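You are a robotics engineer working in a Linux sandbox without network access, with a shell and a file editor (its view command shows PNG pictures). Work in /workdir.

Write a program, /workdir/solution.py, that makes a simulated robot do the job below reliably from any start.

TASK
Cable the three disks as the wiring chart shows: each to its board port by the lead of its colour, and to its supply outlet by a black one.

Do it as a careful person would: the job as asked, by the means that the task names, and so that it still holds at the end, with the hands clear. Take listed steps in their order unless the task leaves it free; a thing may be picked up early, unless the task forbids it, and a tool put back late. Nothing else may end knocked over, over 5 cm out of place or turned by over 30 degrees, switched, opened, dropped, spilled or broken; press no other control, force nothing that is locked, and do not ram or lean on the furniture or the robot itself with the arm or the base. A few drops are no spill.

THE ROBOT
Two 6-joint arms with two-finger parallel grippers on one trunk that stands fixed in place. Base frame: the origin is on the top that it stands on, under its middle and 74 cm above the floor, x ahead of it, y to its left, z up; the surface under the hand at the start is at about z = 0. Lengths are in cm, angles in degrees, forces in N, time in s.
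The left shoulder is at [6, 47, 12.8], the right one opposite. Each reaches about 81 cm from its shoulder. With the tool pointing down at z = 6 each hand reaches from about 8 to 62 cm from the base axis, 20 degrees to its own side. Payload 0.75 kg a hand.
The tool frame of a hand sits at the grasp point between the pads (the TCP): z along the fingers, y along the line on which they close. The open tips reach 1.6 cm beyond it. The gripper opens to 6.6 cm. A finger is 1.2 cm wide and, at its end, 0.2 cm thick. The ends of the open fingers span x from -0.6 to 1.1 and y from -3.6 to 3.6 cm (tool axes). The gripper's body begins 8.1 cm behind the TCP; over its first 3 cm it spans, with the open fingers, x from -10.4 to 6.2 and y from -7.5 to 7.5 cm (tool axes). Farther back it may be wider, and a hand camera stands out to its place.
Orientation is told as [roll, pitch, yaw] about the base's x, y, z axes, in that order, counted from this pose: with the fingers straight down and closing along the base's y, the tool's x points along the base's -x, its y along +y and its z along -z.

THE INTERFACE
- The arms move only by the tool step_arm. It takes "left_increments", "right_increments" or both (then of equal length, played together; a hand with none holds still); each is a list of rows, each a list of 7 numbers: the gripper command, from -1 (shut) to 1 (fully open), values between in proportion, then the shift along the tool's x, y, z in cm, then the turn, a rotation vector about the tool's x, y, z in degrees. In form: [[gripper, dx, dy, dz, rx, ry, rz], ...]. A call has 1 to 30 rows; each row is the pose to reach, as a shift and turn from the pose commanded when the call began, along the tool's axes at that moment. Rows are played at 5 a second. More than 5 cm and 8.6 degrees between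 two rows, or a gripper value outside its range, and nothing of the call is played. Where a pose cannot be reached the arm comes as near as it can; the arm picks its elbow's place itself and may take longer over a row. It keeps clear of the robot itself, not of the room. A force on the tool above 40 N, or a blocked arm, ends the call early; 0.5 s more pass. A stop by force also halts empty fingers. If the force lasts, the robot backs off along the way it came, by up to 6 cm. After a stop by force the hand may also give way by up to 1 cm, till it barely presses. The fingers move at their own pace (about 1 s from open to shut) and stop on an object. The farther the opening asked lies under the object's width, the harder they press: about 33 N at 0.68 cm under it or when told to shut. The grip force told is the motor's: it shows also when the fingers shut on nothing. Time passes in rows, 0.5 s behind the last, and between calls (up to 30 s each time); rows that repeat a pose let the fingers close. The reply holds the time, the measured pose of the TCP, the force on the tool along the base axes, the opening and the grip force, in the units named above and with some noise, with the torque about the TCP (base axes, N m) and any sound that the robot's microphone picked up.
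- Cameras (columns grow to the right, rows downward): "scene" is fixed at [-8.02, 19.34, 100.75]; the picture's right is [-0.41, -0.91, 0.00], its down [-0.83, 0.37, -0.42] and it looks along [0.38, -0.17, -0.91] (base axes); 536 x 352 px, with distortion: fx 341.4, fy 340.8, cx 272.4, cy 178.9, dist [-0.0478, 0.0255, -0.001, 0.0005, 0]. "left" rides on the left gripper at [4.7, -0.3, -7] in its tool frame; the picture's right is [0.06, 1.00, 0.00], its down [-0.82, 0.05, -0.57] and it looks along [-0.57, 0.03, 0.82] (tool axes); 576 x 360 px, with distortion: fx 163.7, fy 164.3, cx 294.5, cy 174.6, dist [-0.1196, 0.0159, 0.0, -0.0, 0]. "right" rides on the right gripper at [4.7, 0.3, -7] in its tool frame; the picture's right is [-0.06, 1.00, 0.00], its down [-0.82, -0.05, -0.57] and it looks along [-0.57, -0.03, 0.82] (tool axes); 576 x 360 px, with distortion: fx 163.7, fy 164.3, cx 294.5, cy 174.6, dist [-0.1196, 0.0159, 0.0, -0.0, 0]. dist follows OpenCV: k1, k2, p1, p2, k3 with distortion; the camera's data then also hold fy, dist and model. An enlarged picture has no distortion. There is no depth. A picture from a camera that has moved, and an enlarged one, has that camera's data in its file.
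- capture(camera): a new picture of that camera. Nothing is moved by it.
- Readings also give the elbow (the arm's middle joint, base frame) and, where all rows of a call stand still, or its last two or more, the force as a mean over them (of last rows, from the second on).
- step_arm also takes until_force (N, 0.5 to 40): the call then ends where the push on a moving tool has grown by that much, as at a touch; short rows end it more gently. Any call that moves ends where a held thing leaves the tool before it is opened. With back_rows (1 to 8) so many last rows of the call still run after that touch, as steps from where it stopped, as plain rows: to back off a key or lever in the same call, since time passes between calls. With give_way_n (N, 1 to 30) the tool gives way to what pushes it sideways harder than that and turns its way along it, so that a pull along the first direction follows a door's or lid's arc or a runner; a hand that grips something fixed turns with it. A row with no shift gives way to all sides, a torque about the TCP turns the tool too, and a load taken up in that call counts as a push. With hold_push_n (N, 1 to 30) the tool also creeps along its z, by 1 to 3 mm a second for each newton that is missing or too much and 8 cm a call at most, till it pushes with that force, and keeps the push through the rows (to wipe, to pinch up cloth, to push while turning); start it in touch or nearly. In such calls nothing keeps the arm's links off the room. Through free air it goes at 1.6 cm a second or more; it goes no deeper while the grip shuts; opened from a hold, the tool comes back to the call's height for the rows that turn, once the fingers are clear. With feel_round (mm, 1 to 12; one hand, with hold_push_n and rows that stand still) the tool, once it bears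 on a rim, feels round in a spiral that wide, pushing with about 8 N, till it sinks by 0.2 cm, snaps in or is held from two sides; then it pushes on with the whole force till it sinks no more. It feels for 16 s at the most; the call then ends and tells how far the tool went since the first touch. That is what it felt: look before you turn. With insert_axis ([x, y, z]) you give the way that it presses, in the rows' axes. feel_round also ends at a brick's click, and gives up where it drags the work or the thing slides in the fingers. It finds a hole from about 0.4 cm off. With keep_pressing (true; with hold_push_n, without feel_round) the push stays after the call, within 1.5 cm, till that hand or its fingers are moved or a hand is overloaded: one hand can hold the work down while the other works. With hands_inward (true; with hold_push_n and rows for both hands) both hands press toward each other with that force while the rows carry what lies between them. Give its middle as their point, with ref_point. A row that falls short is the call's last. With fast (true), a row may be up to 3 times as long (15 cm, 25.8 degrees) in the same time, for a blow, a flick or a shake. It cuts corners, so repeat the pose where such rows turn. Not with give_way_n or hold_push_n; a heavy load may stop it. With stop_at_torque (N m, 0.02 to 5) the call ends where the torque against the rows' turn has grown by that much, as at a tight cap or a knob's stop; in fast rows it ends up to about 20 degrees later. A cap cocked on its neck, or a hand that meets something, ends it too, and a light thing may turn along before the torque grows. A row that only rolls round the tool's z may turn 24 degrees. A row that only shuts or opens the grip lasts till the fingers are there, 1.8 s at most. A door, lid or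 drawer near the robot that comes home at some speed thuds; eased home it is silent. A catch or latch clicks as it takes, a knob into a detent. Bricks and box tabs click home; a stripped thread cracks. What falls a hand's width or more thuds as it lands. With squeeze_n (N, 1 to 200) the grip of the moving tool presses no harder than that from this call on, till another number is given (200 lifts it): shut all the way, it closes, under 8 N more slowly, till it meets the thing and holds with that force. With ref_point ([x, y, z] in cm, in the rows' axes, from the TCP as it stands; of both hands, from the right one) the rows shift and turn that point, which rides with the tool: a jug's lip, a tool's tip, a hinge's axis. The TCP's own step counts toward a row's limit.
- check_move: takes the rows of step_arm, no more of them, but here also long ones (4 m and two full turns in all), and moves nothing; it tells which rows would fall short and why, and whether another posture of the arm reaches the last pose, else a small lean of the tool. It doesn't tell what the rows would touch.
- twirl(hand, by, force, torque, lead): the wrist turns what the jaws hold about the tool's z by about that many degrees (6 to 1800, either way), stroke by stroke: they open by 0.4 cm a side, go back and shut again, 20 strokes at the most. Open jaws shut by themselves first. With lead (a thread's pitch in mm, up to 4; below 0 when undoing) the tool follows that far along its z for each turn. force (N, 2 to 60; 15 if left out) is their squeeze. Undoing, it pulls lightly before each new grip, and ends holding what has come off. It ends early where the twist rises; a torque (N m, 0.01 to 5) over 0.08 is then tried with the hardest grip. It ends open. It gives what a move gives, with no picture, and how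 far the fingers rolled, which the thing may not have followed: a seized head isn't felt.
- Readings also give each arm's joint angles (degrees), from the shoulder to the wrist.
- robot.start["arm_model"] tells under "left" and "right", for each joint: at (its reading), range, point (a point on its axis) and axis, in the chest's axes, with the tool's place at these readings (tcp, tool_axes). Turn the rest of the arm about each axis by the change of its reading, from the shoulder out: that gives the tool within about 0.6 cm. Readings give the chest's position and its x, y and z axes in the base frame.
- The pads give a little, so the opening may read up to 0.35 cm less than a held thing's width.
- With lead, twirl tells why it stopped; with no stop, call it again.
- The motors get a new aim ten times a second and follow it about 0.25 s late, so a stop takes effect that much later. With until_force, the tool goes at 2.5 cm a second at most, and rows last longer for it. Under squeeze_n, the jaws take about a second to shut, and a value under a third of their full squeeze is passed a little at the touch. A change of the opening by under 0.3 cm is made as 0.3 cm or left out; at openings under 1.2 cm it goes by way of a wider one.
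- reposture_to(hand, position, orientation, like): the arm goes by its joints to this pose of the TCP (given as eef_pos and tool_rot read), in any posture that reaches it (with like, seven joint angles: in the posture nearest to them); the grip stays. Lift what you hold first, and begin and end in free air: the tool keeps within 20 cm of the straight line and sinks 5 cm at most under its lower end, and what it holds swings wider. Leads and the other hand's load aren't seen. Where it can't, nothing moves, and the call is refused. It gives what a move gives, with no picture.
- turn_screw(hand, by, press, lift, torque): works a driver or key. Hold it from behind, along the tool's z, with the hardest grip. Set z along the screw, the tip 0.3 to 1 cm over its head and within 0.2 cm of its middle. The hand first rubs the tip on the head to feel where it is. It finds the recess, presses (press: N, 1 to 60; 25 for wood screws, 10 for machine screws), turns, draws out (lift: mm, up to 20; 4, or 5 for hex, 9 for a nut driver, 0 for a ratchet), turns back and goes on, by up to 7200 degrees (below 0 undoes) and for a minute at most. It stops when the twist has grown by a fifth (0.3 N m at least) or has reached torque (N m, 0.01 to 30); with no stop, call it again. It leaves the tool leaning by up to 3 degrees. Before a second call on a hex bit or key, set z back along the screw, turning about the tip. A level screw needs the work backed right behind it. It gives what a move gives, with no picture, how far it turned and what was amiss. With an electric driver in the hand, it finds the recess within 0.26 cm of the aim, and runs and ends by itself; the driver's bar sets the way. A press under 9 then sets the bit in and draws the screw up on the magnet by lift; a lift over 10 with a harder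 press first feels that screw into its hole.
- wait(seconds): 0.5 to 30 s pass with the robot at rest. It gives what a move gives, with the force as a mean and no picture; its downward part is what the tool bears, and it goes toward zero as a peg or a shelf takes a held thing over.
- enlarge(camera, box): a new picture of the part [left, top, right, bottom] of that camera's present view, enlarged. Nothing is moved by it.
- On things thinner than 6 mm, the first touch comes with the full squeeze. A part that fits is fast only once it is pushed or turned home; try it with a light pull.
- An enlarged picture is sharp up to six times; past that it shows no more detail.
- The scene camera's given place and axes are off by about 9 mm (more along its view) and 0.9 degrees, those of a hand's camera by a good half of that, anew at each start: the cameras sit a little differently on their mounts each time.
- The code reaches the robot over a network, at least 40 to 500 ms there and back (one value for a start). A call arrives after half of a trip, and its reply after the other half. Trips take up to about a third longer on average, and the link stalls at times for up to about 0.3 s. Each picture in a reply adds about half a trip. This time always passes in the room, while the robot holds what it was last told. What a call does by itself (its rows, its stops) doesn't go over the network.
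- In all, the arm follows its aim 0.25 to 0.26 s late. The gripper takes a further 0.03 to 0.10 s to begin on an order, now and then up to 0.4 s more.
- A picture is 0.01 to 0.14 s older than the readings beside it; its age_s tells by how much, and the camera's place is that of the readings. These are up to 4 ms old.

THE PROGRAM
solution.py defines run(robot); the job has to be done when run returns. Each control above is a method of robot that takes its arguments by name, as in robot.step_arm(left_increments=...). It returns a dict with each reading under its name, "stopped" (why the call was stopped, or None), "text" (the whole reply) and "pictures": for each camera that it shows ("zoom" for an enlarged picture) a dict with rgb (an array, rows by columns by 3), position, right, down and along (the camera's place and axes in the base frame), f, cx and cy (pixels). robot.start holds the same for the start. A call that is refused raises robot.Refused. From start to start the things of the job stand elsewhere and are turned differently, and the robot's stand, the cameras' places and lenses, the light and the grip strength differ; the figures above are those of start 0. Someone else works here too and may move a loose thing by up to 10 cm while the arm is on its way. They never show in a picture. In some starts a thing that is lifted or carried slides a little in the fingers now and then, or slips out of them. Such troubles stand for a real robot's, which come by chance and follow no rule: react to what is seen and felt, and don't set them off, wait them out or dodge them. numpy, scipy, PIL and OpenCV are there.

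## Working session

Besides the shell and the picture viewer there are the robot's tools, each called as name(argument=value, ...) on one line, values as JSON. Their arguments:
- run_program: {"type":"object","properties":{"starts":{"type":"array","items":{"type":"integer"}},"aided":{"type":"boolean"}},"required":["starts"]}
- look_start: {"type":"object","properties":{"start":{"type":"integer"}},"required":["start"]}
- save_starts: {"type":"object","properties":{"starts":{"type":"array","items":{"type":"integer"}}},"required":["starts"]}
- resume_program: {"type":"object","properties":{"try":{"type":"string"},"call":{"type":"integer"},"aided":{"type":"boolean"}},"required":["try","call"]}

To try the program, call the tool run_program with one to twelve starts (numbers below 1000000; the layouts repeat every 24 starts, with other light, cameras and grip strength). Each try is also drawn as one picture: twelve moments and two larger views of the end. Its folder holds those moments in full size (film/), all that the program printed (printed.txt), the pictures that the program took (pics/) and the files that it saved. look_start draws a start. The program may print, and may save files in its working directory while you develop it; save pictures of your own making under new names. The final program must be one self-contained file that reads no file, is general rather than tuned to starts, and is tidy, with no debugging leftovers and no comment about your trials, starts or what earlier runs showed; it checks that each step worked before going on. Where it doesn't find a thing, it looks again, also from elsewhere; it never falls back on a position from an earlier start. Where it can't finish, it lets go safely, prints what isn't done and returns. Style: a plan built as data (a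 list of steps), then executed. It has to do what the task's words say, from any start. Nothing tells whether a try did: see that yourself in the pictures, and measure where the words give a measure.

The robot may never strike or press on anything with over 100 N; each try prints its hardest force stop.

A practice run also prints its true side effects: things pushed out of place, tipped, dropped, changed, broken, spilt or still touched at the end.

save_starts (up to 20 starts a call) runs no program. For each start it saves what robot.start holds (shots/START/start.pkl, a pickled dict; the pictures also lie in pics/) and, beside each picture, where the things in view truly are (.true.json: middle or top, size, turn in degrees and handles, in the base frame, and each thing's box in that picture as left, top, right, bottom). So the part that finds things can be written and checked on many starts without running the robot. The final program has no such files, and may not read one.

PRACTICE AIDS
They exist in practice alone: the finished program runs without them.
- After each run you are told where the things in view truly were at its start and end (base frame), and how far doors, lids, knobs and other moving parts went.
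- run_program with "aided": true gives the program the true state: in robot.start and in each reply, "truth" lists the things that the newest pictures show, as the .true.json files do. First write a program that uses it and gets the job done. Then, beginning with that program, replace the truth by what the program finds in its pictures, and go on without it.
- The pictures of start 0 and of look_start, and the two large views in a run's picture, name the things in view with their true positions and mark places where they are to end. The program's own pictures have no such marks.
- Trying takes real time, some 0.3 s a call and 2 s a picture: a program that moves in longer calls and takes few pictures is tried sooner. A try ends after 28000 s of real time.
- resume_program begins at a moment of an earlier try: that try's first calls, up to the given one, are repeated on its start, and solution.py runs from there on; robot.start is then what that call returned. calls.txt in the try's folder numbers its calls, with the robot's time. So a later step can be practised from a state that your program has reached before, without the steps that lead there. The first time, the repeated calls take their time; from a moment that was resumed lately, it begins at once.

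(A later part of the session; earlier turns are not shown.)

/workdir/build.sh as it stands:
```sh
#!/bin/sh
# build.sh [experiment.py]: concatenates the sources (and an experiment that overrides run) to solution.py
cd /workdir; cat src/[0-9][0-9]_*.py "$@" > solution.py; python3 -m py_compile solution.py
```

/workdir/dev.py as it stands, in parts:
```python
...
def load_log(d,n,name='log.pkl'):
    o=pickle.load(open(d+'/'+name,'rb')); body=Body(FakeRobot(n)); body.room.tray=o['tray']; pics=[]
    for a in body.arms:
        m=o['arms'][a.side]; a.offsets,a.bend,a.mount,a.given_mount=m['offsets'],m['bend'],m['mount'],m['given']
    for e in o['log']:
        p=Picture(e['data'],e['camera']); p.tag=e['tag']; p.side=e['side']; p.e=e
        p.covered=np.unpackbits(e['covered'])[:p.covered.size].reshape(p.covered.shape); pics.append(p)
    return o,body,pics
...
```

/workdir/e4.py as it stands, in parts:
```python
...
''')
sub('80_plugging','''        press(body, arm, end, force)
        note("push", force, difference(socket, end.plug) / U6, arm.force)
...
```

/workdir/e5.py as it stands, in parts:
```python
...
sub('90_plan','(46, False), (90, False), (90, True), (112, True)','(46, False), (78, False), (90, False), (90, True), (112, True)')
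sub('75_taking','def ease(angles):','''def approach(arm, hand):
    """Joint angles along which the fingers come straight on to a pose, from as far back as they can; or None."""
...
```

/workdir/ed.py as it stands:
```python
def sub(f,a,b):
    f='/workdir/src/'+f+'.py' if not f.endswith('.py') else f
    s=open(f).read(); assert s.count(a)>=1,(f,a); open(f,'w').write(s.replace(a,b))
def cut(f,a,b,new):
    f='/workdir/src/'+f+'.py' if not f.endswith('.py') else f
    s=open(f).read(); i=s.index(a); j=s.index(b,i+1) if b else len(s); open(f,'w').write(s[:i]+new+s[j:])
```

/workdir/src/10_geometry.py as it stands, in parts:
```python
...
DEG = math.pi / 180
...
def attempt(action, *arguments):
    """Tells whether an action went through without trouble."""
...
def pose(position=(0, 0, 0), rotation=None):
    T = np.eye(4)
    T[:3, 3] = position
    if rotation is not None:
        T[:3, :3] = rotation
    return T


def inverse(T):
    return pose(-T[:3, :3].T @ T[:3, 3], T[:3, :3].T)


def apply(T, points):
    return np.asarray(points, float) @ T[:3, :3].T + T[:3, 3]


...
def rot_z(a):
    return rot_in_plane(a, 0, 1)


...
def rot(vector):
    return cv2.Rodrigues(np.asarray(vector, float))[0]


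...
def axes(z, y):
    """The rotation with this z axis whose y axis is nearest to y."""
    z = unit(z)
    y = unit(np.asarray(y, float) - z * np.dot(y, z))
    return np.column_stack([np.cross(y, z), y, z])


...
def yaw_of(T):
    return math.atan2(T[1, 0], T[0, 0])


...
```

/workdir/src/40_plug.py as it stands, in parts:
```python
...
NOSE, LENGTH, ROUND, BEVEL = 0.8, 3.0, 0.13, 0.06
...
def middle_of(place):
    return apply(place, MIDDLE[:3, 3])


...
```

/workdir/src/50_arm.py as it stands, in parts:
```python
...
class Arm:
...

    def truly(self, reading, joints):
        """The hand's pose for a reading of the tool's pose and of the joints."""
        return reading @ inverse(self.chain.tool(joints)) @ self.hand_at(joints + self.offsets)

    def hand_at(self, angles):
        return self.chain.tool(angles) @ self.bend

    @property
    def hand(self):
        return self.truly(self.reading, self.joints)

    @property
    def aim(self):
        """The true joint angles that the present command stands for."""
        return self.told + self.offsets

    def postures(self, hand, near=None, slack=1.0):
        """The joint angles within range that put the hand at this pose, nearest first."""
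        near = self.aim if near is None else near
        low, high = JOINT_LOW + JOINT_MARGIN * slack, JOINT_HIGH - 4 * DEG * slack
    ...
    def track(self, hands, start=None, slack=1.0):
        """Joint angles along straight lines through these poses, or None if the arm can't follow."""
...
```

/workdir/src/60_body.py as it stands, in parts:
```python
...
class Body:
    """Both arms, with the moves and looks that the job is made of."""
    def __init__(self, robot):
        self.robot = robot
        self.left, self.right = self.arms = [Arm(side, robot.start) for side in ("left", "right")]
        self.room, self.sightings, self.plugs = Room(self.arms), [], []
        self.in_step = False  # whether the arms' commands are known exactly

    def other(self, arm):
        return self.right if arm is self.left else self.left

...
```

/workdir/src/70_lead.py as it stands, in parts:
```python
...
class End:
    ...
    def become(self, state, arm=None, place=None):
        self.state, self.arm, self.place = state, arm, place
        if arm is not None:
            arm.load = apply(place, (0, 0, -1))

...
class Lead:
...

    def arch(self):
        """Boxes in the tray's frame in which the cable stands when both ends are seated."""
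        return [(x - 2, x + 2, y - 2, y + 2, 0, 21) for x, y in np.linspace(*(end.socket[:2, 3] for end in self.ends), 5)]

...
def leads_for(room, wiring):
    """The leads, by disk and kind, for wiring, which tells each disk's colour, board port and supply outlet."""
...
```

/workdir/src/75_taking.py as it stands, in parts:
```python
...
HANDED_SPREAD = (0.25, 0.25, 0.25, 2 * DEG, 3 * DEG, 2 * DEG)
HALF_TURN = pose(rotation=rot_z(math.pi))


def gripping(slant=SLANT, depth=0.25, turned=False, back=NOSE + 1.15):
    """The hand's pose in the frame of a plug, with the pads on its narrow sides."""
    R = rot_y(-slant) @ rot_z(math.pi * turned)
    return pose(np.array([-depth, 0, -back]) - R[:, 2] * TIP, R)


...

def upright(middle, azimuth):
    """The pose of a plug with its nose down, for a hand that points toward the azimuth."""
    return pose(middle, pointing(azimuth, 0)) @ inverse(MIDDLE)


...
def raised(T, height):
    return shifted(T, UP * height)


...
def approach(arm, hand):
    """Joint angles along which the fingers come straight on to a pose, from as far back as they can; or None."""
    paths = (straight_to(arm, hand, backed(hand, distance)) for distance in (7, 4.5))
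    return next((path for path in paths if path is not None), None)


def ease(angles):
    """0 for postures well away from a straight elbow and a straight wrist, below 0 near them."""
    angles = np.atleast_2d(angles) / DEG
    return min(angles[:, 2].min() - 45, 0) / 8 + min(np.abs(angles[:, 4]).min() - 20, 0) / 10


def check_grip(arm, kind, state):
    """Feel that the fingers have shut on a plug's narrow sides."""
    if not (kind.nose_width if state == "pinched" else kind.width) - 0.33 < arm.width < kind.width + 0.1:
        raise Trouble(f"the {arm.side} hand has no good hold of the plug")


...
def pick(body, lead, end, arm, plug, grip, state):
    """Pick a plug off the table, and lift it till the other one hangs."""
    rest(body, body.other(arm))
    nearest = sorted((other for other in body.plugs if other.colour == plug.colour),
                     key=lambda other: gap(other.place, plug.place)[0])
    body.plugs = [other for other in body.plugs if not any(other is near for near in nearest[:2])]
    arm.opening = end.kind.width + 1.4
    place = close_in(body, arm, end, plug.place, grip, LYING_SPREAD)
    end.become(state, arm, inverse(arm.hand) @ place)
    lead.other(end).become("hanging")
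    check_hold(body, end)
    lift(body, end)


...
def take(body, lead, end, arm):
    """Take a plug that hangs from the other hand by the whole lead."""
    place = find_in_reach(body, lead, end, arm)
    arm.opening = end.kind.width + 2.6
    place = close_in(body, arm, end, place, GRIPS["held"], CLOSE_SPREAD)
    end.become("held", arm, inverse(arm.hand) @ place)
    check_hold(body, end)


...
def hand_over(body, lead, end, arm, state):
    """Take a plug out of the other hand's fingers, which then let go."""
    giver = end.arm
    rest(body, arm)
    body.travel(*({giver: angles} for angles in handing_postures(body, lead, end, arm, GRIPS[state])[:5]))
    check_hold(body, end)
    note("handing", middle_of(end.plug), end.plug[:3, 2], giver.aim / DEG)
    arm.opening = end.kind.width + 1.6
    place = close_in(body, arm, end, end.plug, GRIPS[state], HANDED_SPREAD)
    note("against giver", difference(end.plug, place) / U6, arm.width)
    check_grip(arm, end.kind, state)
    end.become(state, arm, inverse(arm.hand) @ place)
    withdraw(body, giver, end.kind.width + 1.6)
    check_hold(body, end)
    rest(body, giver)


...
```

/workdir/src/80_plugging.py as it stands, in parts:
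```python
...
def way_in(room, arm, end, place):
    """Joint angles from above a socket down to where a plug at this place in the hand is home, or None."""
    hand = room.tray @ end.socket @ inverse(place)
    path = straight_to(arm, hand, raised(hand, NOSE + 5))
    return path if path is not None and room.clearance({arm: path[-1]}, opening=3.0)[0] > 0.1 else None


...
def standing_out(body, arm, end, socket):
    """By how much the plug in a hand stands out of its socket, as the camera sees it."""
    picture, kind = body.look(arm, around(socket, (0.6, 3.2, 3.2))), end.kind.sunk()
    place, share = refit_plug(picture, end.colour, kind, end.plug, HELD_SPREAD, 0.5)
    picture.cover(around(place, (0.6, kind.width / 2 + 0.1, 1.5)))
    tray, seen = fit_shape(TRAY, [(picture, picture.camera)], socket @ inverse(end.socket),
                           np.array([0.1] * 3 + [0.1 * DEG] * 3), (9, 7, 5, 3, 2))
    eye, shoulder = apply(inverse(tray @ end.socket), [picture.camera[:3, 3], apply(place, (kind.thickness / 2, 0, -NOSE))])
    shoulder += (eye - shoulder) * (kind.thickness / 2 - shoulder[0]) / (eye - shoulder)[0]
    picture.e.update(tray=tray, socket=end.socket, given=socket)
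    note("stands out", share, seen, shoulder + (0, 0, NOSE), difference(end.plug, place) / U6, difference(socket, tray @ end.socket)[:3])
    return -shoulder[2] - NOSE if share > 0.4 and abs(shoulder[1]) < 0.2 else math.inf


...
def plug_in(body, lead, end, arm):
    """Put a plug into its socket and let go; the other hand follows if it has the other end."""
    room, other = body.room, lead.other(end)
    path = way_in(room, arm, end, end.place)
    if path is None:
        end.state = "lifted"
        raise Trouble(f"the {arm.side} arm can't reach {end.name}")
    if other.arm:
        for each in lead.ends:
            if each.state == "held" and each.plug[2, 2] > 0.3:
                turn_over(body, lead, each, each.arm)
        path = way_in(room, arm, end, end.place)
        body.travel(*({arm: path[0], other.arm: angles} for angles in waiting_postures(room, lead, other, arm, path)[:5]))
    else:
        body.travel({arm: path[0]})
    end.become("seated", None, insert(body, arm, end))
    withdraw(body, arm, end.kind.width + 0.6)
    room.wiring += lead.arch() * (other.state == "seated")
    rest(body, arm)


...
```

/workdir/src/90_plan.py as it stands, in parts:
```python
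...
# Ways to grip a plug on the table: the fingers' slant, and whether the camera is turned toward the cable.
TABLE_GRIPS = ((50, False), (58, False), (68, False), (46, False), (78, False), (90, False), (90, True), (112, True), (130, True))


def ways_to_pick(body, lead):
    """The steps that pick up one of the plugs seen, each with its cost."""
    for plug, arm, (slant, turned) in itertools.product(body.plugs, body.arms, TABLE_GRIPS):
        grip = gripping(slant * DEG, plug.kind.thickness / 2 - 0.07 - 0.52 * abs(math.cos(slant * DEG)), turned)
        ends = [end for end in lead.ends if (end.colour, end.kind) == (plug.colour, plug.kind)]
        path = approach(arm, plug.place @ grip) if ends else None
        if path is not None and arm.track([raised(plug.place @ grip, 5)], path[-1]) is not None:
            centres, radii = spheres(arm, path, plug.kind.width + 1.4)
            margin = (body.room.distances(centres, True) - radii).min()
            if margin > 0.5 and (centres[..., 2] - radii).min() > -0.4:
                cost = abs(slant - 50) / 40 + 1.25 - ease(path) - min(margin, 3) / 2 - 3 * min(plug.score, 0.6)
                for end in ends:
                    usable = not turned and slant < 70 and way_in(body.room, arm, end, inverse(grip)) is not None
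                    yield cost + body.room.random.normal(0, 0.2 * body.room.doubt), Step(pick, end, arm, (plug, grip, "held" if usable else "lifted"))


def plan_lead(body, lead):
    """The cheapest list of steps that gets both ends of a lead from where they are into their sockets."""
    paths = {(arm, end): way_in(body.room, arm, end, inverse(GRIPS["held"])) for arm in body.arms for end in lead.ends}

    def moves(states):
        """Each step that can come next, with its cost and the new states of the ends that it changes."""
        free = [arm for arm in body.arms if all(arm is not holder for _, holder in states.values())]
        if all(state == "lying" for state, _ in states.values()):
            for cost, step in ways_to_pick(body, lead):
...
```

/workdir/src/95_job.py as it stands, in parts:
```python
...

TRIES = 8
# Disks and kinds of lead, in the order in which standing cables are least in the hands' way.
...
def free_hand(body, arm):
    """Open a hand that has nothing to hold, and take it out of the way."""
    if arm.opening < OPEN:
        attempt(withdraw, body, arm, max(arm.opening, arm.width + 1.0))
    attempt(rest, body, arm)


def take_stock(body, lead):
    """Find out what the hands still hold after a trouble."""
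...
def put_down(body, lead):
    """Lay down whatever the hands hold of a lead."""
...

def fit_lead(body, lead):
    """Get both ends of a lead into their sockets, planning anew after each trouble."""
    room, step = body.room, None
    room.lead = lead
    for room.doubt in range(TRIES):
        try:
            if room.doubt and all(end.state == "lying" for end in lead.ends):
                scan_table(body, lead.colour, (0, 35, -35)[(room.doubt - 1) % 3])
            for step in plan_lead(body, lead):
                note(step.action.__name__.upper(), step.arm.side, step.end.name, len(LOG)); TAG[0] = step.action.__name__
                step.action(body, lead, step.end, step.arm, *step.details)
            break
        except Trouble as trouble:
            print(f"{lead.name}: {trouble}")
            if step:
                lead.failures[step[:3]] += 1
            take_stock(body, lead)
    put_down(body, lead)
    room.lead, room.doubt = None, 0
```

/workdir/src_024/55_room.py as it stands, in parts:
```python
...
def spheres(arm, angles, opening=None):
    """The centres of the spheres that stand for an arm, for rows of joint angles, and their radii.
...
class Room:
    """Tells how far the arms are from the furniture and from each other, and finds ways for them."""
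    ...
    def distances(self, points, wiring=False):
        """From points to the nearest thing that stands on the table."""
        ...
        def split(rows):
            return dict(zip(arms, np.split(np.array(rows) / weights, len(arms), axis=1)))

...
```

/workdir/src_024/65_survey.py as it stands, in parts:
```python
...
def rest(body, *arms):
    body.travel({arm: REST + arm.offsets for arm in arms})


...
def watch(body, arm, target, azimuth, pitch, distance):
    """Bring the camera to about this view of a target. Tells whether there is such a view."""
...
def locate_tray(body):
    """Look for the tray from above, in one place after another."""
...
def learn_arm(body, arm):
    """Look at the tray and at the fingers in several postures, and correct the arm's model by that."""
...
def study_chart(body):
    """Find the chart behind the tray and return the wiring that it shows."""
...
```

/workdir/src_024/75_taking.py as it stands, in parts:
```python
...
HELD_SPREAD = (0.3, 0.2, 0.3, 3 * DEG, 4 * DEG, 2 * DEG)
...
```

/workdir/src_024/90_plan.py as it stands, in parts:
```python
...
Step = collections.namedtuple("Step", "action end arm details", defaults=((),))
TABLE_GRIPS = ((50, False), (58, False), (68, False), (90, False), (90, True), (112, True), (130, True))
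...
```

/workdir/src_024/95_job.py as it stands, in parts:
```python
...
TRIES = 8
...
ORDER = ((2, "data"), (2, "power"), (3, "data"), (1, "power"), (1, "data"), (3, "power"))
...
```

```bash
cd /workdir && export OMP_NUM_THREADS=1 && df -h . | tail -1 && du -sh runs && free -g | head -2 && cat > e6.py <<'E'
from ed import *
sub('90_plan','(46, False), (78, False), (90, False)','(46, False), (75, False), (90, False)')
cut('90_plan','def ways_to_pick(','def plan_lead(','''def ways_to_pick(body, lead):
    """The steps that pick up one of the plugs seen, each with its cost. A plug gripped askew turns on the table."""
    room = body.room
    for plug, arm, (slant, turned), skew in itertools.product(body.plugs, body.arms, TABLE_GRIPS, (0, 16, -16)):
        ends = [end for end in lead.ends if (end.colour, end.kind) == (plug.colour, plug.kind)]
        square = gripping(slant * DEG, plug.kind.thickness / 2 - 0.07 - 0.52 * abs(math.cos(slant * DEG)), turned)
        grip = pose(PADS, rot((skew * DEG, 0, 0))) @ pose(-PADS) @ square
        path = approach(arm, plug.place @ grip) if ends else None
        if path is None or arm.track([raised(plug.place @ grip, 5)], path[-1]) is None:
            continue
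        centres, radii = spheres(arm, path, plug.kind.width + 1.4)
        margin = (room.distances(centres, True) - radii).min()
        if margin > 0.5 and (centres[..., 2] - radii).min() > -0.4:
            cost = 5 + abs(slant - 50) / 40 + abs(skew) / 10 - ease(path) - min(margin, 3) / 2 - 3 * min(plug.score, 0.6)
            for end in ends:
                usable = not turned and slant < 70 and way_in(room, arm, end, inverse(square)) is not None
                yield room.random.normal(cost, 0.2 * room.doubt), Step(pick, end, arm, (plug, grip, "held" if usable else "lifted"))


''')
sub('75_taking','''HALF_TURN = pose(rotation=rot_z(math.pi))
''','''HALF_TURN = pose(rotation=rot_z(math.pi))
PADS = np.array([0, 0, -NOSE - 1.3])  # where the pads bear on a plug that they hold
''')
sub('75_taking','''def upright(middle, azimuth):''','''def squared(place):
    """The pose in the hand of a plug at this place, once the pads have centred it."""
    return pose(apply(place, PADS) * (1, 0, 1), axes(place[:3, 2] * (1, 0, 1), (0, place[1, 1], 0))) @ pose(-PADS)


def upright(middle, azimuth):''')
sub('75_taking','end.become(state, arm, inverse(arm.hand) @ place)','end.become(state, arm, squared(inverse(arm.hand) @ place))')
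sub('75_taking','end.become("held", arm, inverse(arm.hand) @ place)','end.become("held", arm, squared(inverse(arm.hand) @ place))')
sub('75_taking','''    check_grip(arm, end.kind, state)
    end.become(state, arm, squared''','''    check_grip(arm, end.kind, state)
    end.become(state, arm, squared''')
sub('80_plugging','''    place, share = refit_plug(picture, end.colour, kind, end.plug, HELD_SPREAD, 0.5)''','''    place, share = refit_plug(picture, end.colour, kind, end.plug, HELD_SPREAD, 0.6)''')
sub('80_plugging','"""By how much the plug in a hand stands out of its socket, as the camera sees it."""','"""By how much a plug stands out of its socket, as the hand\'s camera sees it; infinite if it doesn\'t show there."""')
sub('80_plugging','''    lead.other(end).become("hanging")
    draw_out''','''    if lead.other(end).state == "loose":
        lead.other(end).become("hanging")
    draw_out''')
sub('70_lead','''    def arch(self):''','''    @property
    def fitted(self):
        return all(end.state == "seated" for end in self.ends)

    def arch(self):''')
sub('80_plugging','room.wiring += lead.arch() * (other.state == "seated")','room.wiring += lead.arch() * lead.fitted')
sub('60_body','self.room, self.sightings, self.plugs = Room(self.arms), [], []','self.room, self.sightings, self.plugs, self.leads = Room(self.arms), [], [], {}')
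cut('95_job','def fit_lead(',None,'''def fit_lead(body, key):
    """Get both ends of a lead into their sockets, planning anew after each trouble."""
    room, lead, step = body.room, body.leads[key], None
    if lead.fitted:
        return
    room.lead, room.wiring = lead, [box for other in body.leads.values() if other.fitted for box in other.arch()]
    for room.doubt in range(TRIES):
        try:
            if room.doubt and all(end.state == "lying" for end in lead.ends):
                scan_table(body, lead.colour, (0, 35, -35)[(room.doubt - 1) % 3])
            for step in plan_lead(body, lead):
                note(step.action.__name__.upper(), step.arm.side, step.end.name, len(LOG), clock()); TAG[0] = step.action.__name__
                step.action(body, lead, step.end, step.arm, *step.details)
            break
        except Trouble as trouble:
            print(f"{lead.name}: {trouble}")
            if step:
                lead.failures[step[:3]] += 1
            take_stock(body, lead)
    put_down(body, lead)
    room.lead, room.doubt = None, 0


def inspect(body):
    """Look at each plug that was put in, to see that it is still home."""
    room = body.room
    ends = [end for lead in body.leads.values() for end in lead.ends if end.state == "seated"]
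    TAG[0] = "inspect"
    for arm in body.arms:
        rest(body, body.other(arm))
        for end in sorted(ends, key=lambda end: end.socket[0, 3]):
            if (end.socket[1, 3] > 0) == (arm is body.left):
                for turn in (15, 40):
                    if watch(body, arm, middle_of(end.place), yaw_of(room.tray) + arm.chain.sign * turn * DEG, 52 * DEG, 22):
                        note("INSPECT", end.name, len(LOG), standing_out(body, arm, end, room.tray @ end.socket))


def survey(body):
    """Find the tray, correct the arms' models, read the chart and look for the leads."""
    rest(body, *body.arms)
    locate_tray(body)
    for arm in (body.right, body.left):
        learn_arm(body, arm)
    body.leads = leads_for(body.room, study_chart(body))
    scan_table(body)


def clear_hands(body):
    for arm in body.arms:
        free_hand(body, arm)


JOB = [(survey,), *((fit_lead, key) for key in ORDER), (inspect,), (clear_hands,)]


def run(robot):
    body = Body(robot)
    for action, *arguments in JOB:
        if not any(attempt(action, body, *arguments) for _ in range(3)) and not body.leads:
            print("No lead is fitted.")
            return
    for lead in body.leads.values():
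        if not lead.fitted:
            print(f"Not done: {lead.name}.")
''')
sub('95_job','TRIES = 8','TRIES = 6')
E
python3 e6.py && cat > xlib.py <<'E'


import pickle,time,os
np.set_printoptions(precision=2,suppress=True,linewidth=200)
LOG=[]; TAG=['']; NOW=[0.0]; BODY=[None]; T0=time.time()
U6=np.array([1,1,1,DEG,DEG,DEG])
def clock(): return f't={NOW[0]:.0f} real={time.time()-T0:.0f} cpu={time.process_time():.0f}'
_call=Body.call
def call(self,control,**a):
    BODY[0]=self; r=_call(self,control,**a); NOW[0]=r.get('t',NOW[0]); self.last=r
    if 'heard' in r['text'] or 'thud' in r['text']: print('   SOUND',[l for l in r['text'].split('\n') if 'heard' in l or 'thud' in l or 'sound' in l],NOW[0])
    return r
Body.call=call
_look=Body.look
def look(self,arm,*a,**k):
    p=_look(self,arm,*a,**k)
    LOG.append(dict(side=arm.side,reading=arm.reading,joints=arm.joints,width=arm.width,camera=p.camera,hand=arm.hand,t=NOW[0],
        data=dict(png=cv2.imencode('.png',np.asarray(p.rgb,np.uint8))[1],f=p.f,cx=p.centre[0],cy=p.centre[1]),covered=np.packbits(p.covered),tag=TAG[0],truth=self.last.get('truth')))
    p.e=LOG[-1]; return p
Body.look=look
LAY=[None]
def dump(body,name='log.pkl'):
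    pickle.dump(dict(log=LOG,tray=body.room.tray,chart=body.room.chart,layout=LAY[0],arms={a.side:dict(offsets=a.offsets,bend=a.bend,mount=a.mount,given=a.given_mount) for a in body.arms}),open(name,'wb'))
def note(*a): print('  ',*[round(float(x),2) if isinstance(x,(float,np.floating)) else x for x in a])
_refit=refit_plug
def refit_plug(picture,colour,kind,guess,spread,error):
    r=_refit(picture,colour,kind,guess,spread,error); picture.e.update(kind=kind.name,sunk=len(kind.outlines)==1,guess=guess,place=r[0],share=r[1],colour=colour); return r
_scan=scan_table
def scan_table(body,*a):
    TAG[0]='scan'; _scan(body,*a)
    note('SCAN',clock(),[(p.colour[:3]+p.kind.name[0],round(p.score,2),*middle_of(p.place)[:2].round().tolist()) for p in body.plugs])
    if LAY[0] is None:
        LAY[0]=(body.room.tray,body.room.chart,[(p.score,p.colour,p.kind.name,p.place) for p in body.plugs]); note('TRAY',body.room.tray[:3,3],yaw_of(body.room.tray)/DEG)
_run=run
def run(robot):
    try: _run(robot)
    finally: print('END',clock()); dump(BODY[0])
E
sed -i "s/p=Picture(e\['data'\],e\['camera'\])/e['data'].setdefault('rgb',cv2.imdecode(e['data']['png'],1) if 'png' in e['data'] else None); p=Picture(e['data'],e['camera'])/" dev.py
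sed -n 1,30p src/20_picture.py; ./build.sh xlib.py && (timeout 500 python3 sim.py "(10,14)" v > /tmp/a.txt 2>&1 & timeout 500 python3 sim.py "(12,8)" v > /tmp/b.txt 2>&1; wait; cat /tmp/a.txt /tmp/b.txt)
```

```text
/dev/vda        252G  2.7G   79G   4% /
1.2G	runs
               total        used        free      shared  buff/cache   available
Mem:               3           0           3           0           0           3
# ---------------------------------------------------------------- pictures and edge models

class Picture:
    """An undistorted picture. camera is the pose of the axes right, down and along."""

    def __init__(self, data, camera):
        self.rgb, self.camera = data["rgb"], camera
        self.f, self.centre = data["f"], np.array([data["cx"], data["cy"]])
        self.size = np.array(self.rgb.shape[1::-1])
        self.root = np.sqrt(self.rgb.astype(np.float32))
        self.soft = cv2.GaussianBlur(self.root, (0, 0), 0.8)
        self.covered = np.zeros(self.rgb.shape[:2], np.uint8)

    def pixels(self, local):
        """Where points given in the camera's axes show."""
        return local[..., :2] / np.maximum(local[..., 2:], 1e-3) * self.f + self.centre

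    def project(self, points):
        return self.pixels(apply(inverse(self.camera), points))

    def rays(self, pixels):
        xy = (np.asarray(pixels, float) - self.centre) / self.f
        return np.concatenate([xy, np.ones_like(xy[..., :1])], -1) @ self.camera[:3, :3].T

    def on_level(self, pixels, z):
        rays, eye = self.rays(pixels), self.camera[:3, 3]
        return eye + rays * (z - eye[2]) / np.minimum(rays[..., 2:], -1e-6)

    def shows(self, pixels, border=3):
        inside = ((pixels > border) & (pixels < self.size - 1 - border)).all(-1)
10 [32.59 -4.7 ] 30s rows 2734 singular 89
   yel2: pick-l0 take-r1 plug-l0 plug-r1
   bla2: pick-r1 hand-l1 take-r0 plug-r0 hand-r1 plug-r1
   blu3: pick-l1 take-r0 plug-r0 plug-l1
   bla1: pick-r1 take-l0 plug-l0 plug-r1
   red1: pick-l0 take-r1 plug-l0 plug-r1
   bla3: pick-r1 hand-l1 take-r0 plug-r0 hand-r1 plug-r1
14 [28.43  0.17] 33s rows 2514 singular 53
   yel2: pick-l0 take-r1 !!the right arm can't get at the hanging plug @take/find_in_reach
   bla2: pick-r1 take-l0 plug-l0 plug-r1
   blu3: pick-l1 take-r0 plug-r0 plug-l1
   bla1: pick-r1 take-l0 plug-l0 plug-r1
   red1: pick-l1 hand-r1 take-l0 plug-l0 hand-l1 plug-l1
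   bla3: pick-r1 hand-l1 take-r0 plug-r0 hand-r1 plug-r1
12 [33.52 -6.96] 25s rows 2384 singular 33
   yel2: pick-l1 take-r0 plug-r0 plug-l1
   bla2: pick-r1 hand-l1 take-r0 plug-r0 hand-r1 plug-r1
   blu3: pick-l1 take-r0 plug-r0 plug-l1
   bla1: pick-r1 take-l0 plug-l0 plug-r1
   red1: pick-l0 take-r1 plug-l0 plug-r1
   bla3: pick-r1 hand-l1 take-r0 plug-r0 hand-r1 plug-r1
8 [27.61 -5.89] 46s rows 2706 singular 26
   yel2: pick-l0 take-r1 plug-l0 plug-r1
   bla2: pick-r1 hand-l1 take-r0 plug-r0 hand-r1[5s] plug-r1
   blu3: pick-l1 take-r0 plug-r0 plug-l1
   bla1: pick-r1 take-l0 plug-l0 plug-r1
   red1: pick-l0 take-r1 plug-l0 plug-r1
   bla3: pick-r1 hand-l1 take-r0 plug-r0 hand-r1 plug-r1
```

```bash
cd /workdir && cat > x8.py <<'E'
class Enough(BaseException): pass
_fit=fit_lead
def fit_lead(body,key):
    if NOW[0]<CAP and key in KEYS: _fit(body,key)
_c2=Body.call
def call(self,control,**a):
    if NOW[0]>CAP+150: raise Enough
    return _c2(self,control,**a)
Body.call=call
JOB = [(survey,), *((fit_lead, key) for key in ORDER), (inspect,), (clear_hands,)]
_r2=run
def run(robot):
    try: _r2(robot)
    except Enough: print('ENOUGH')
E
echo "CAP=700; KEYS=ORDER[:2]" > xc.py && ./build.sh xlib.py x8.py xc.py
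```

```text
(no output)
```

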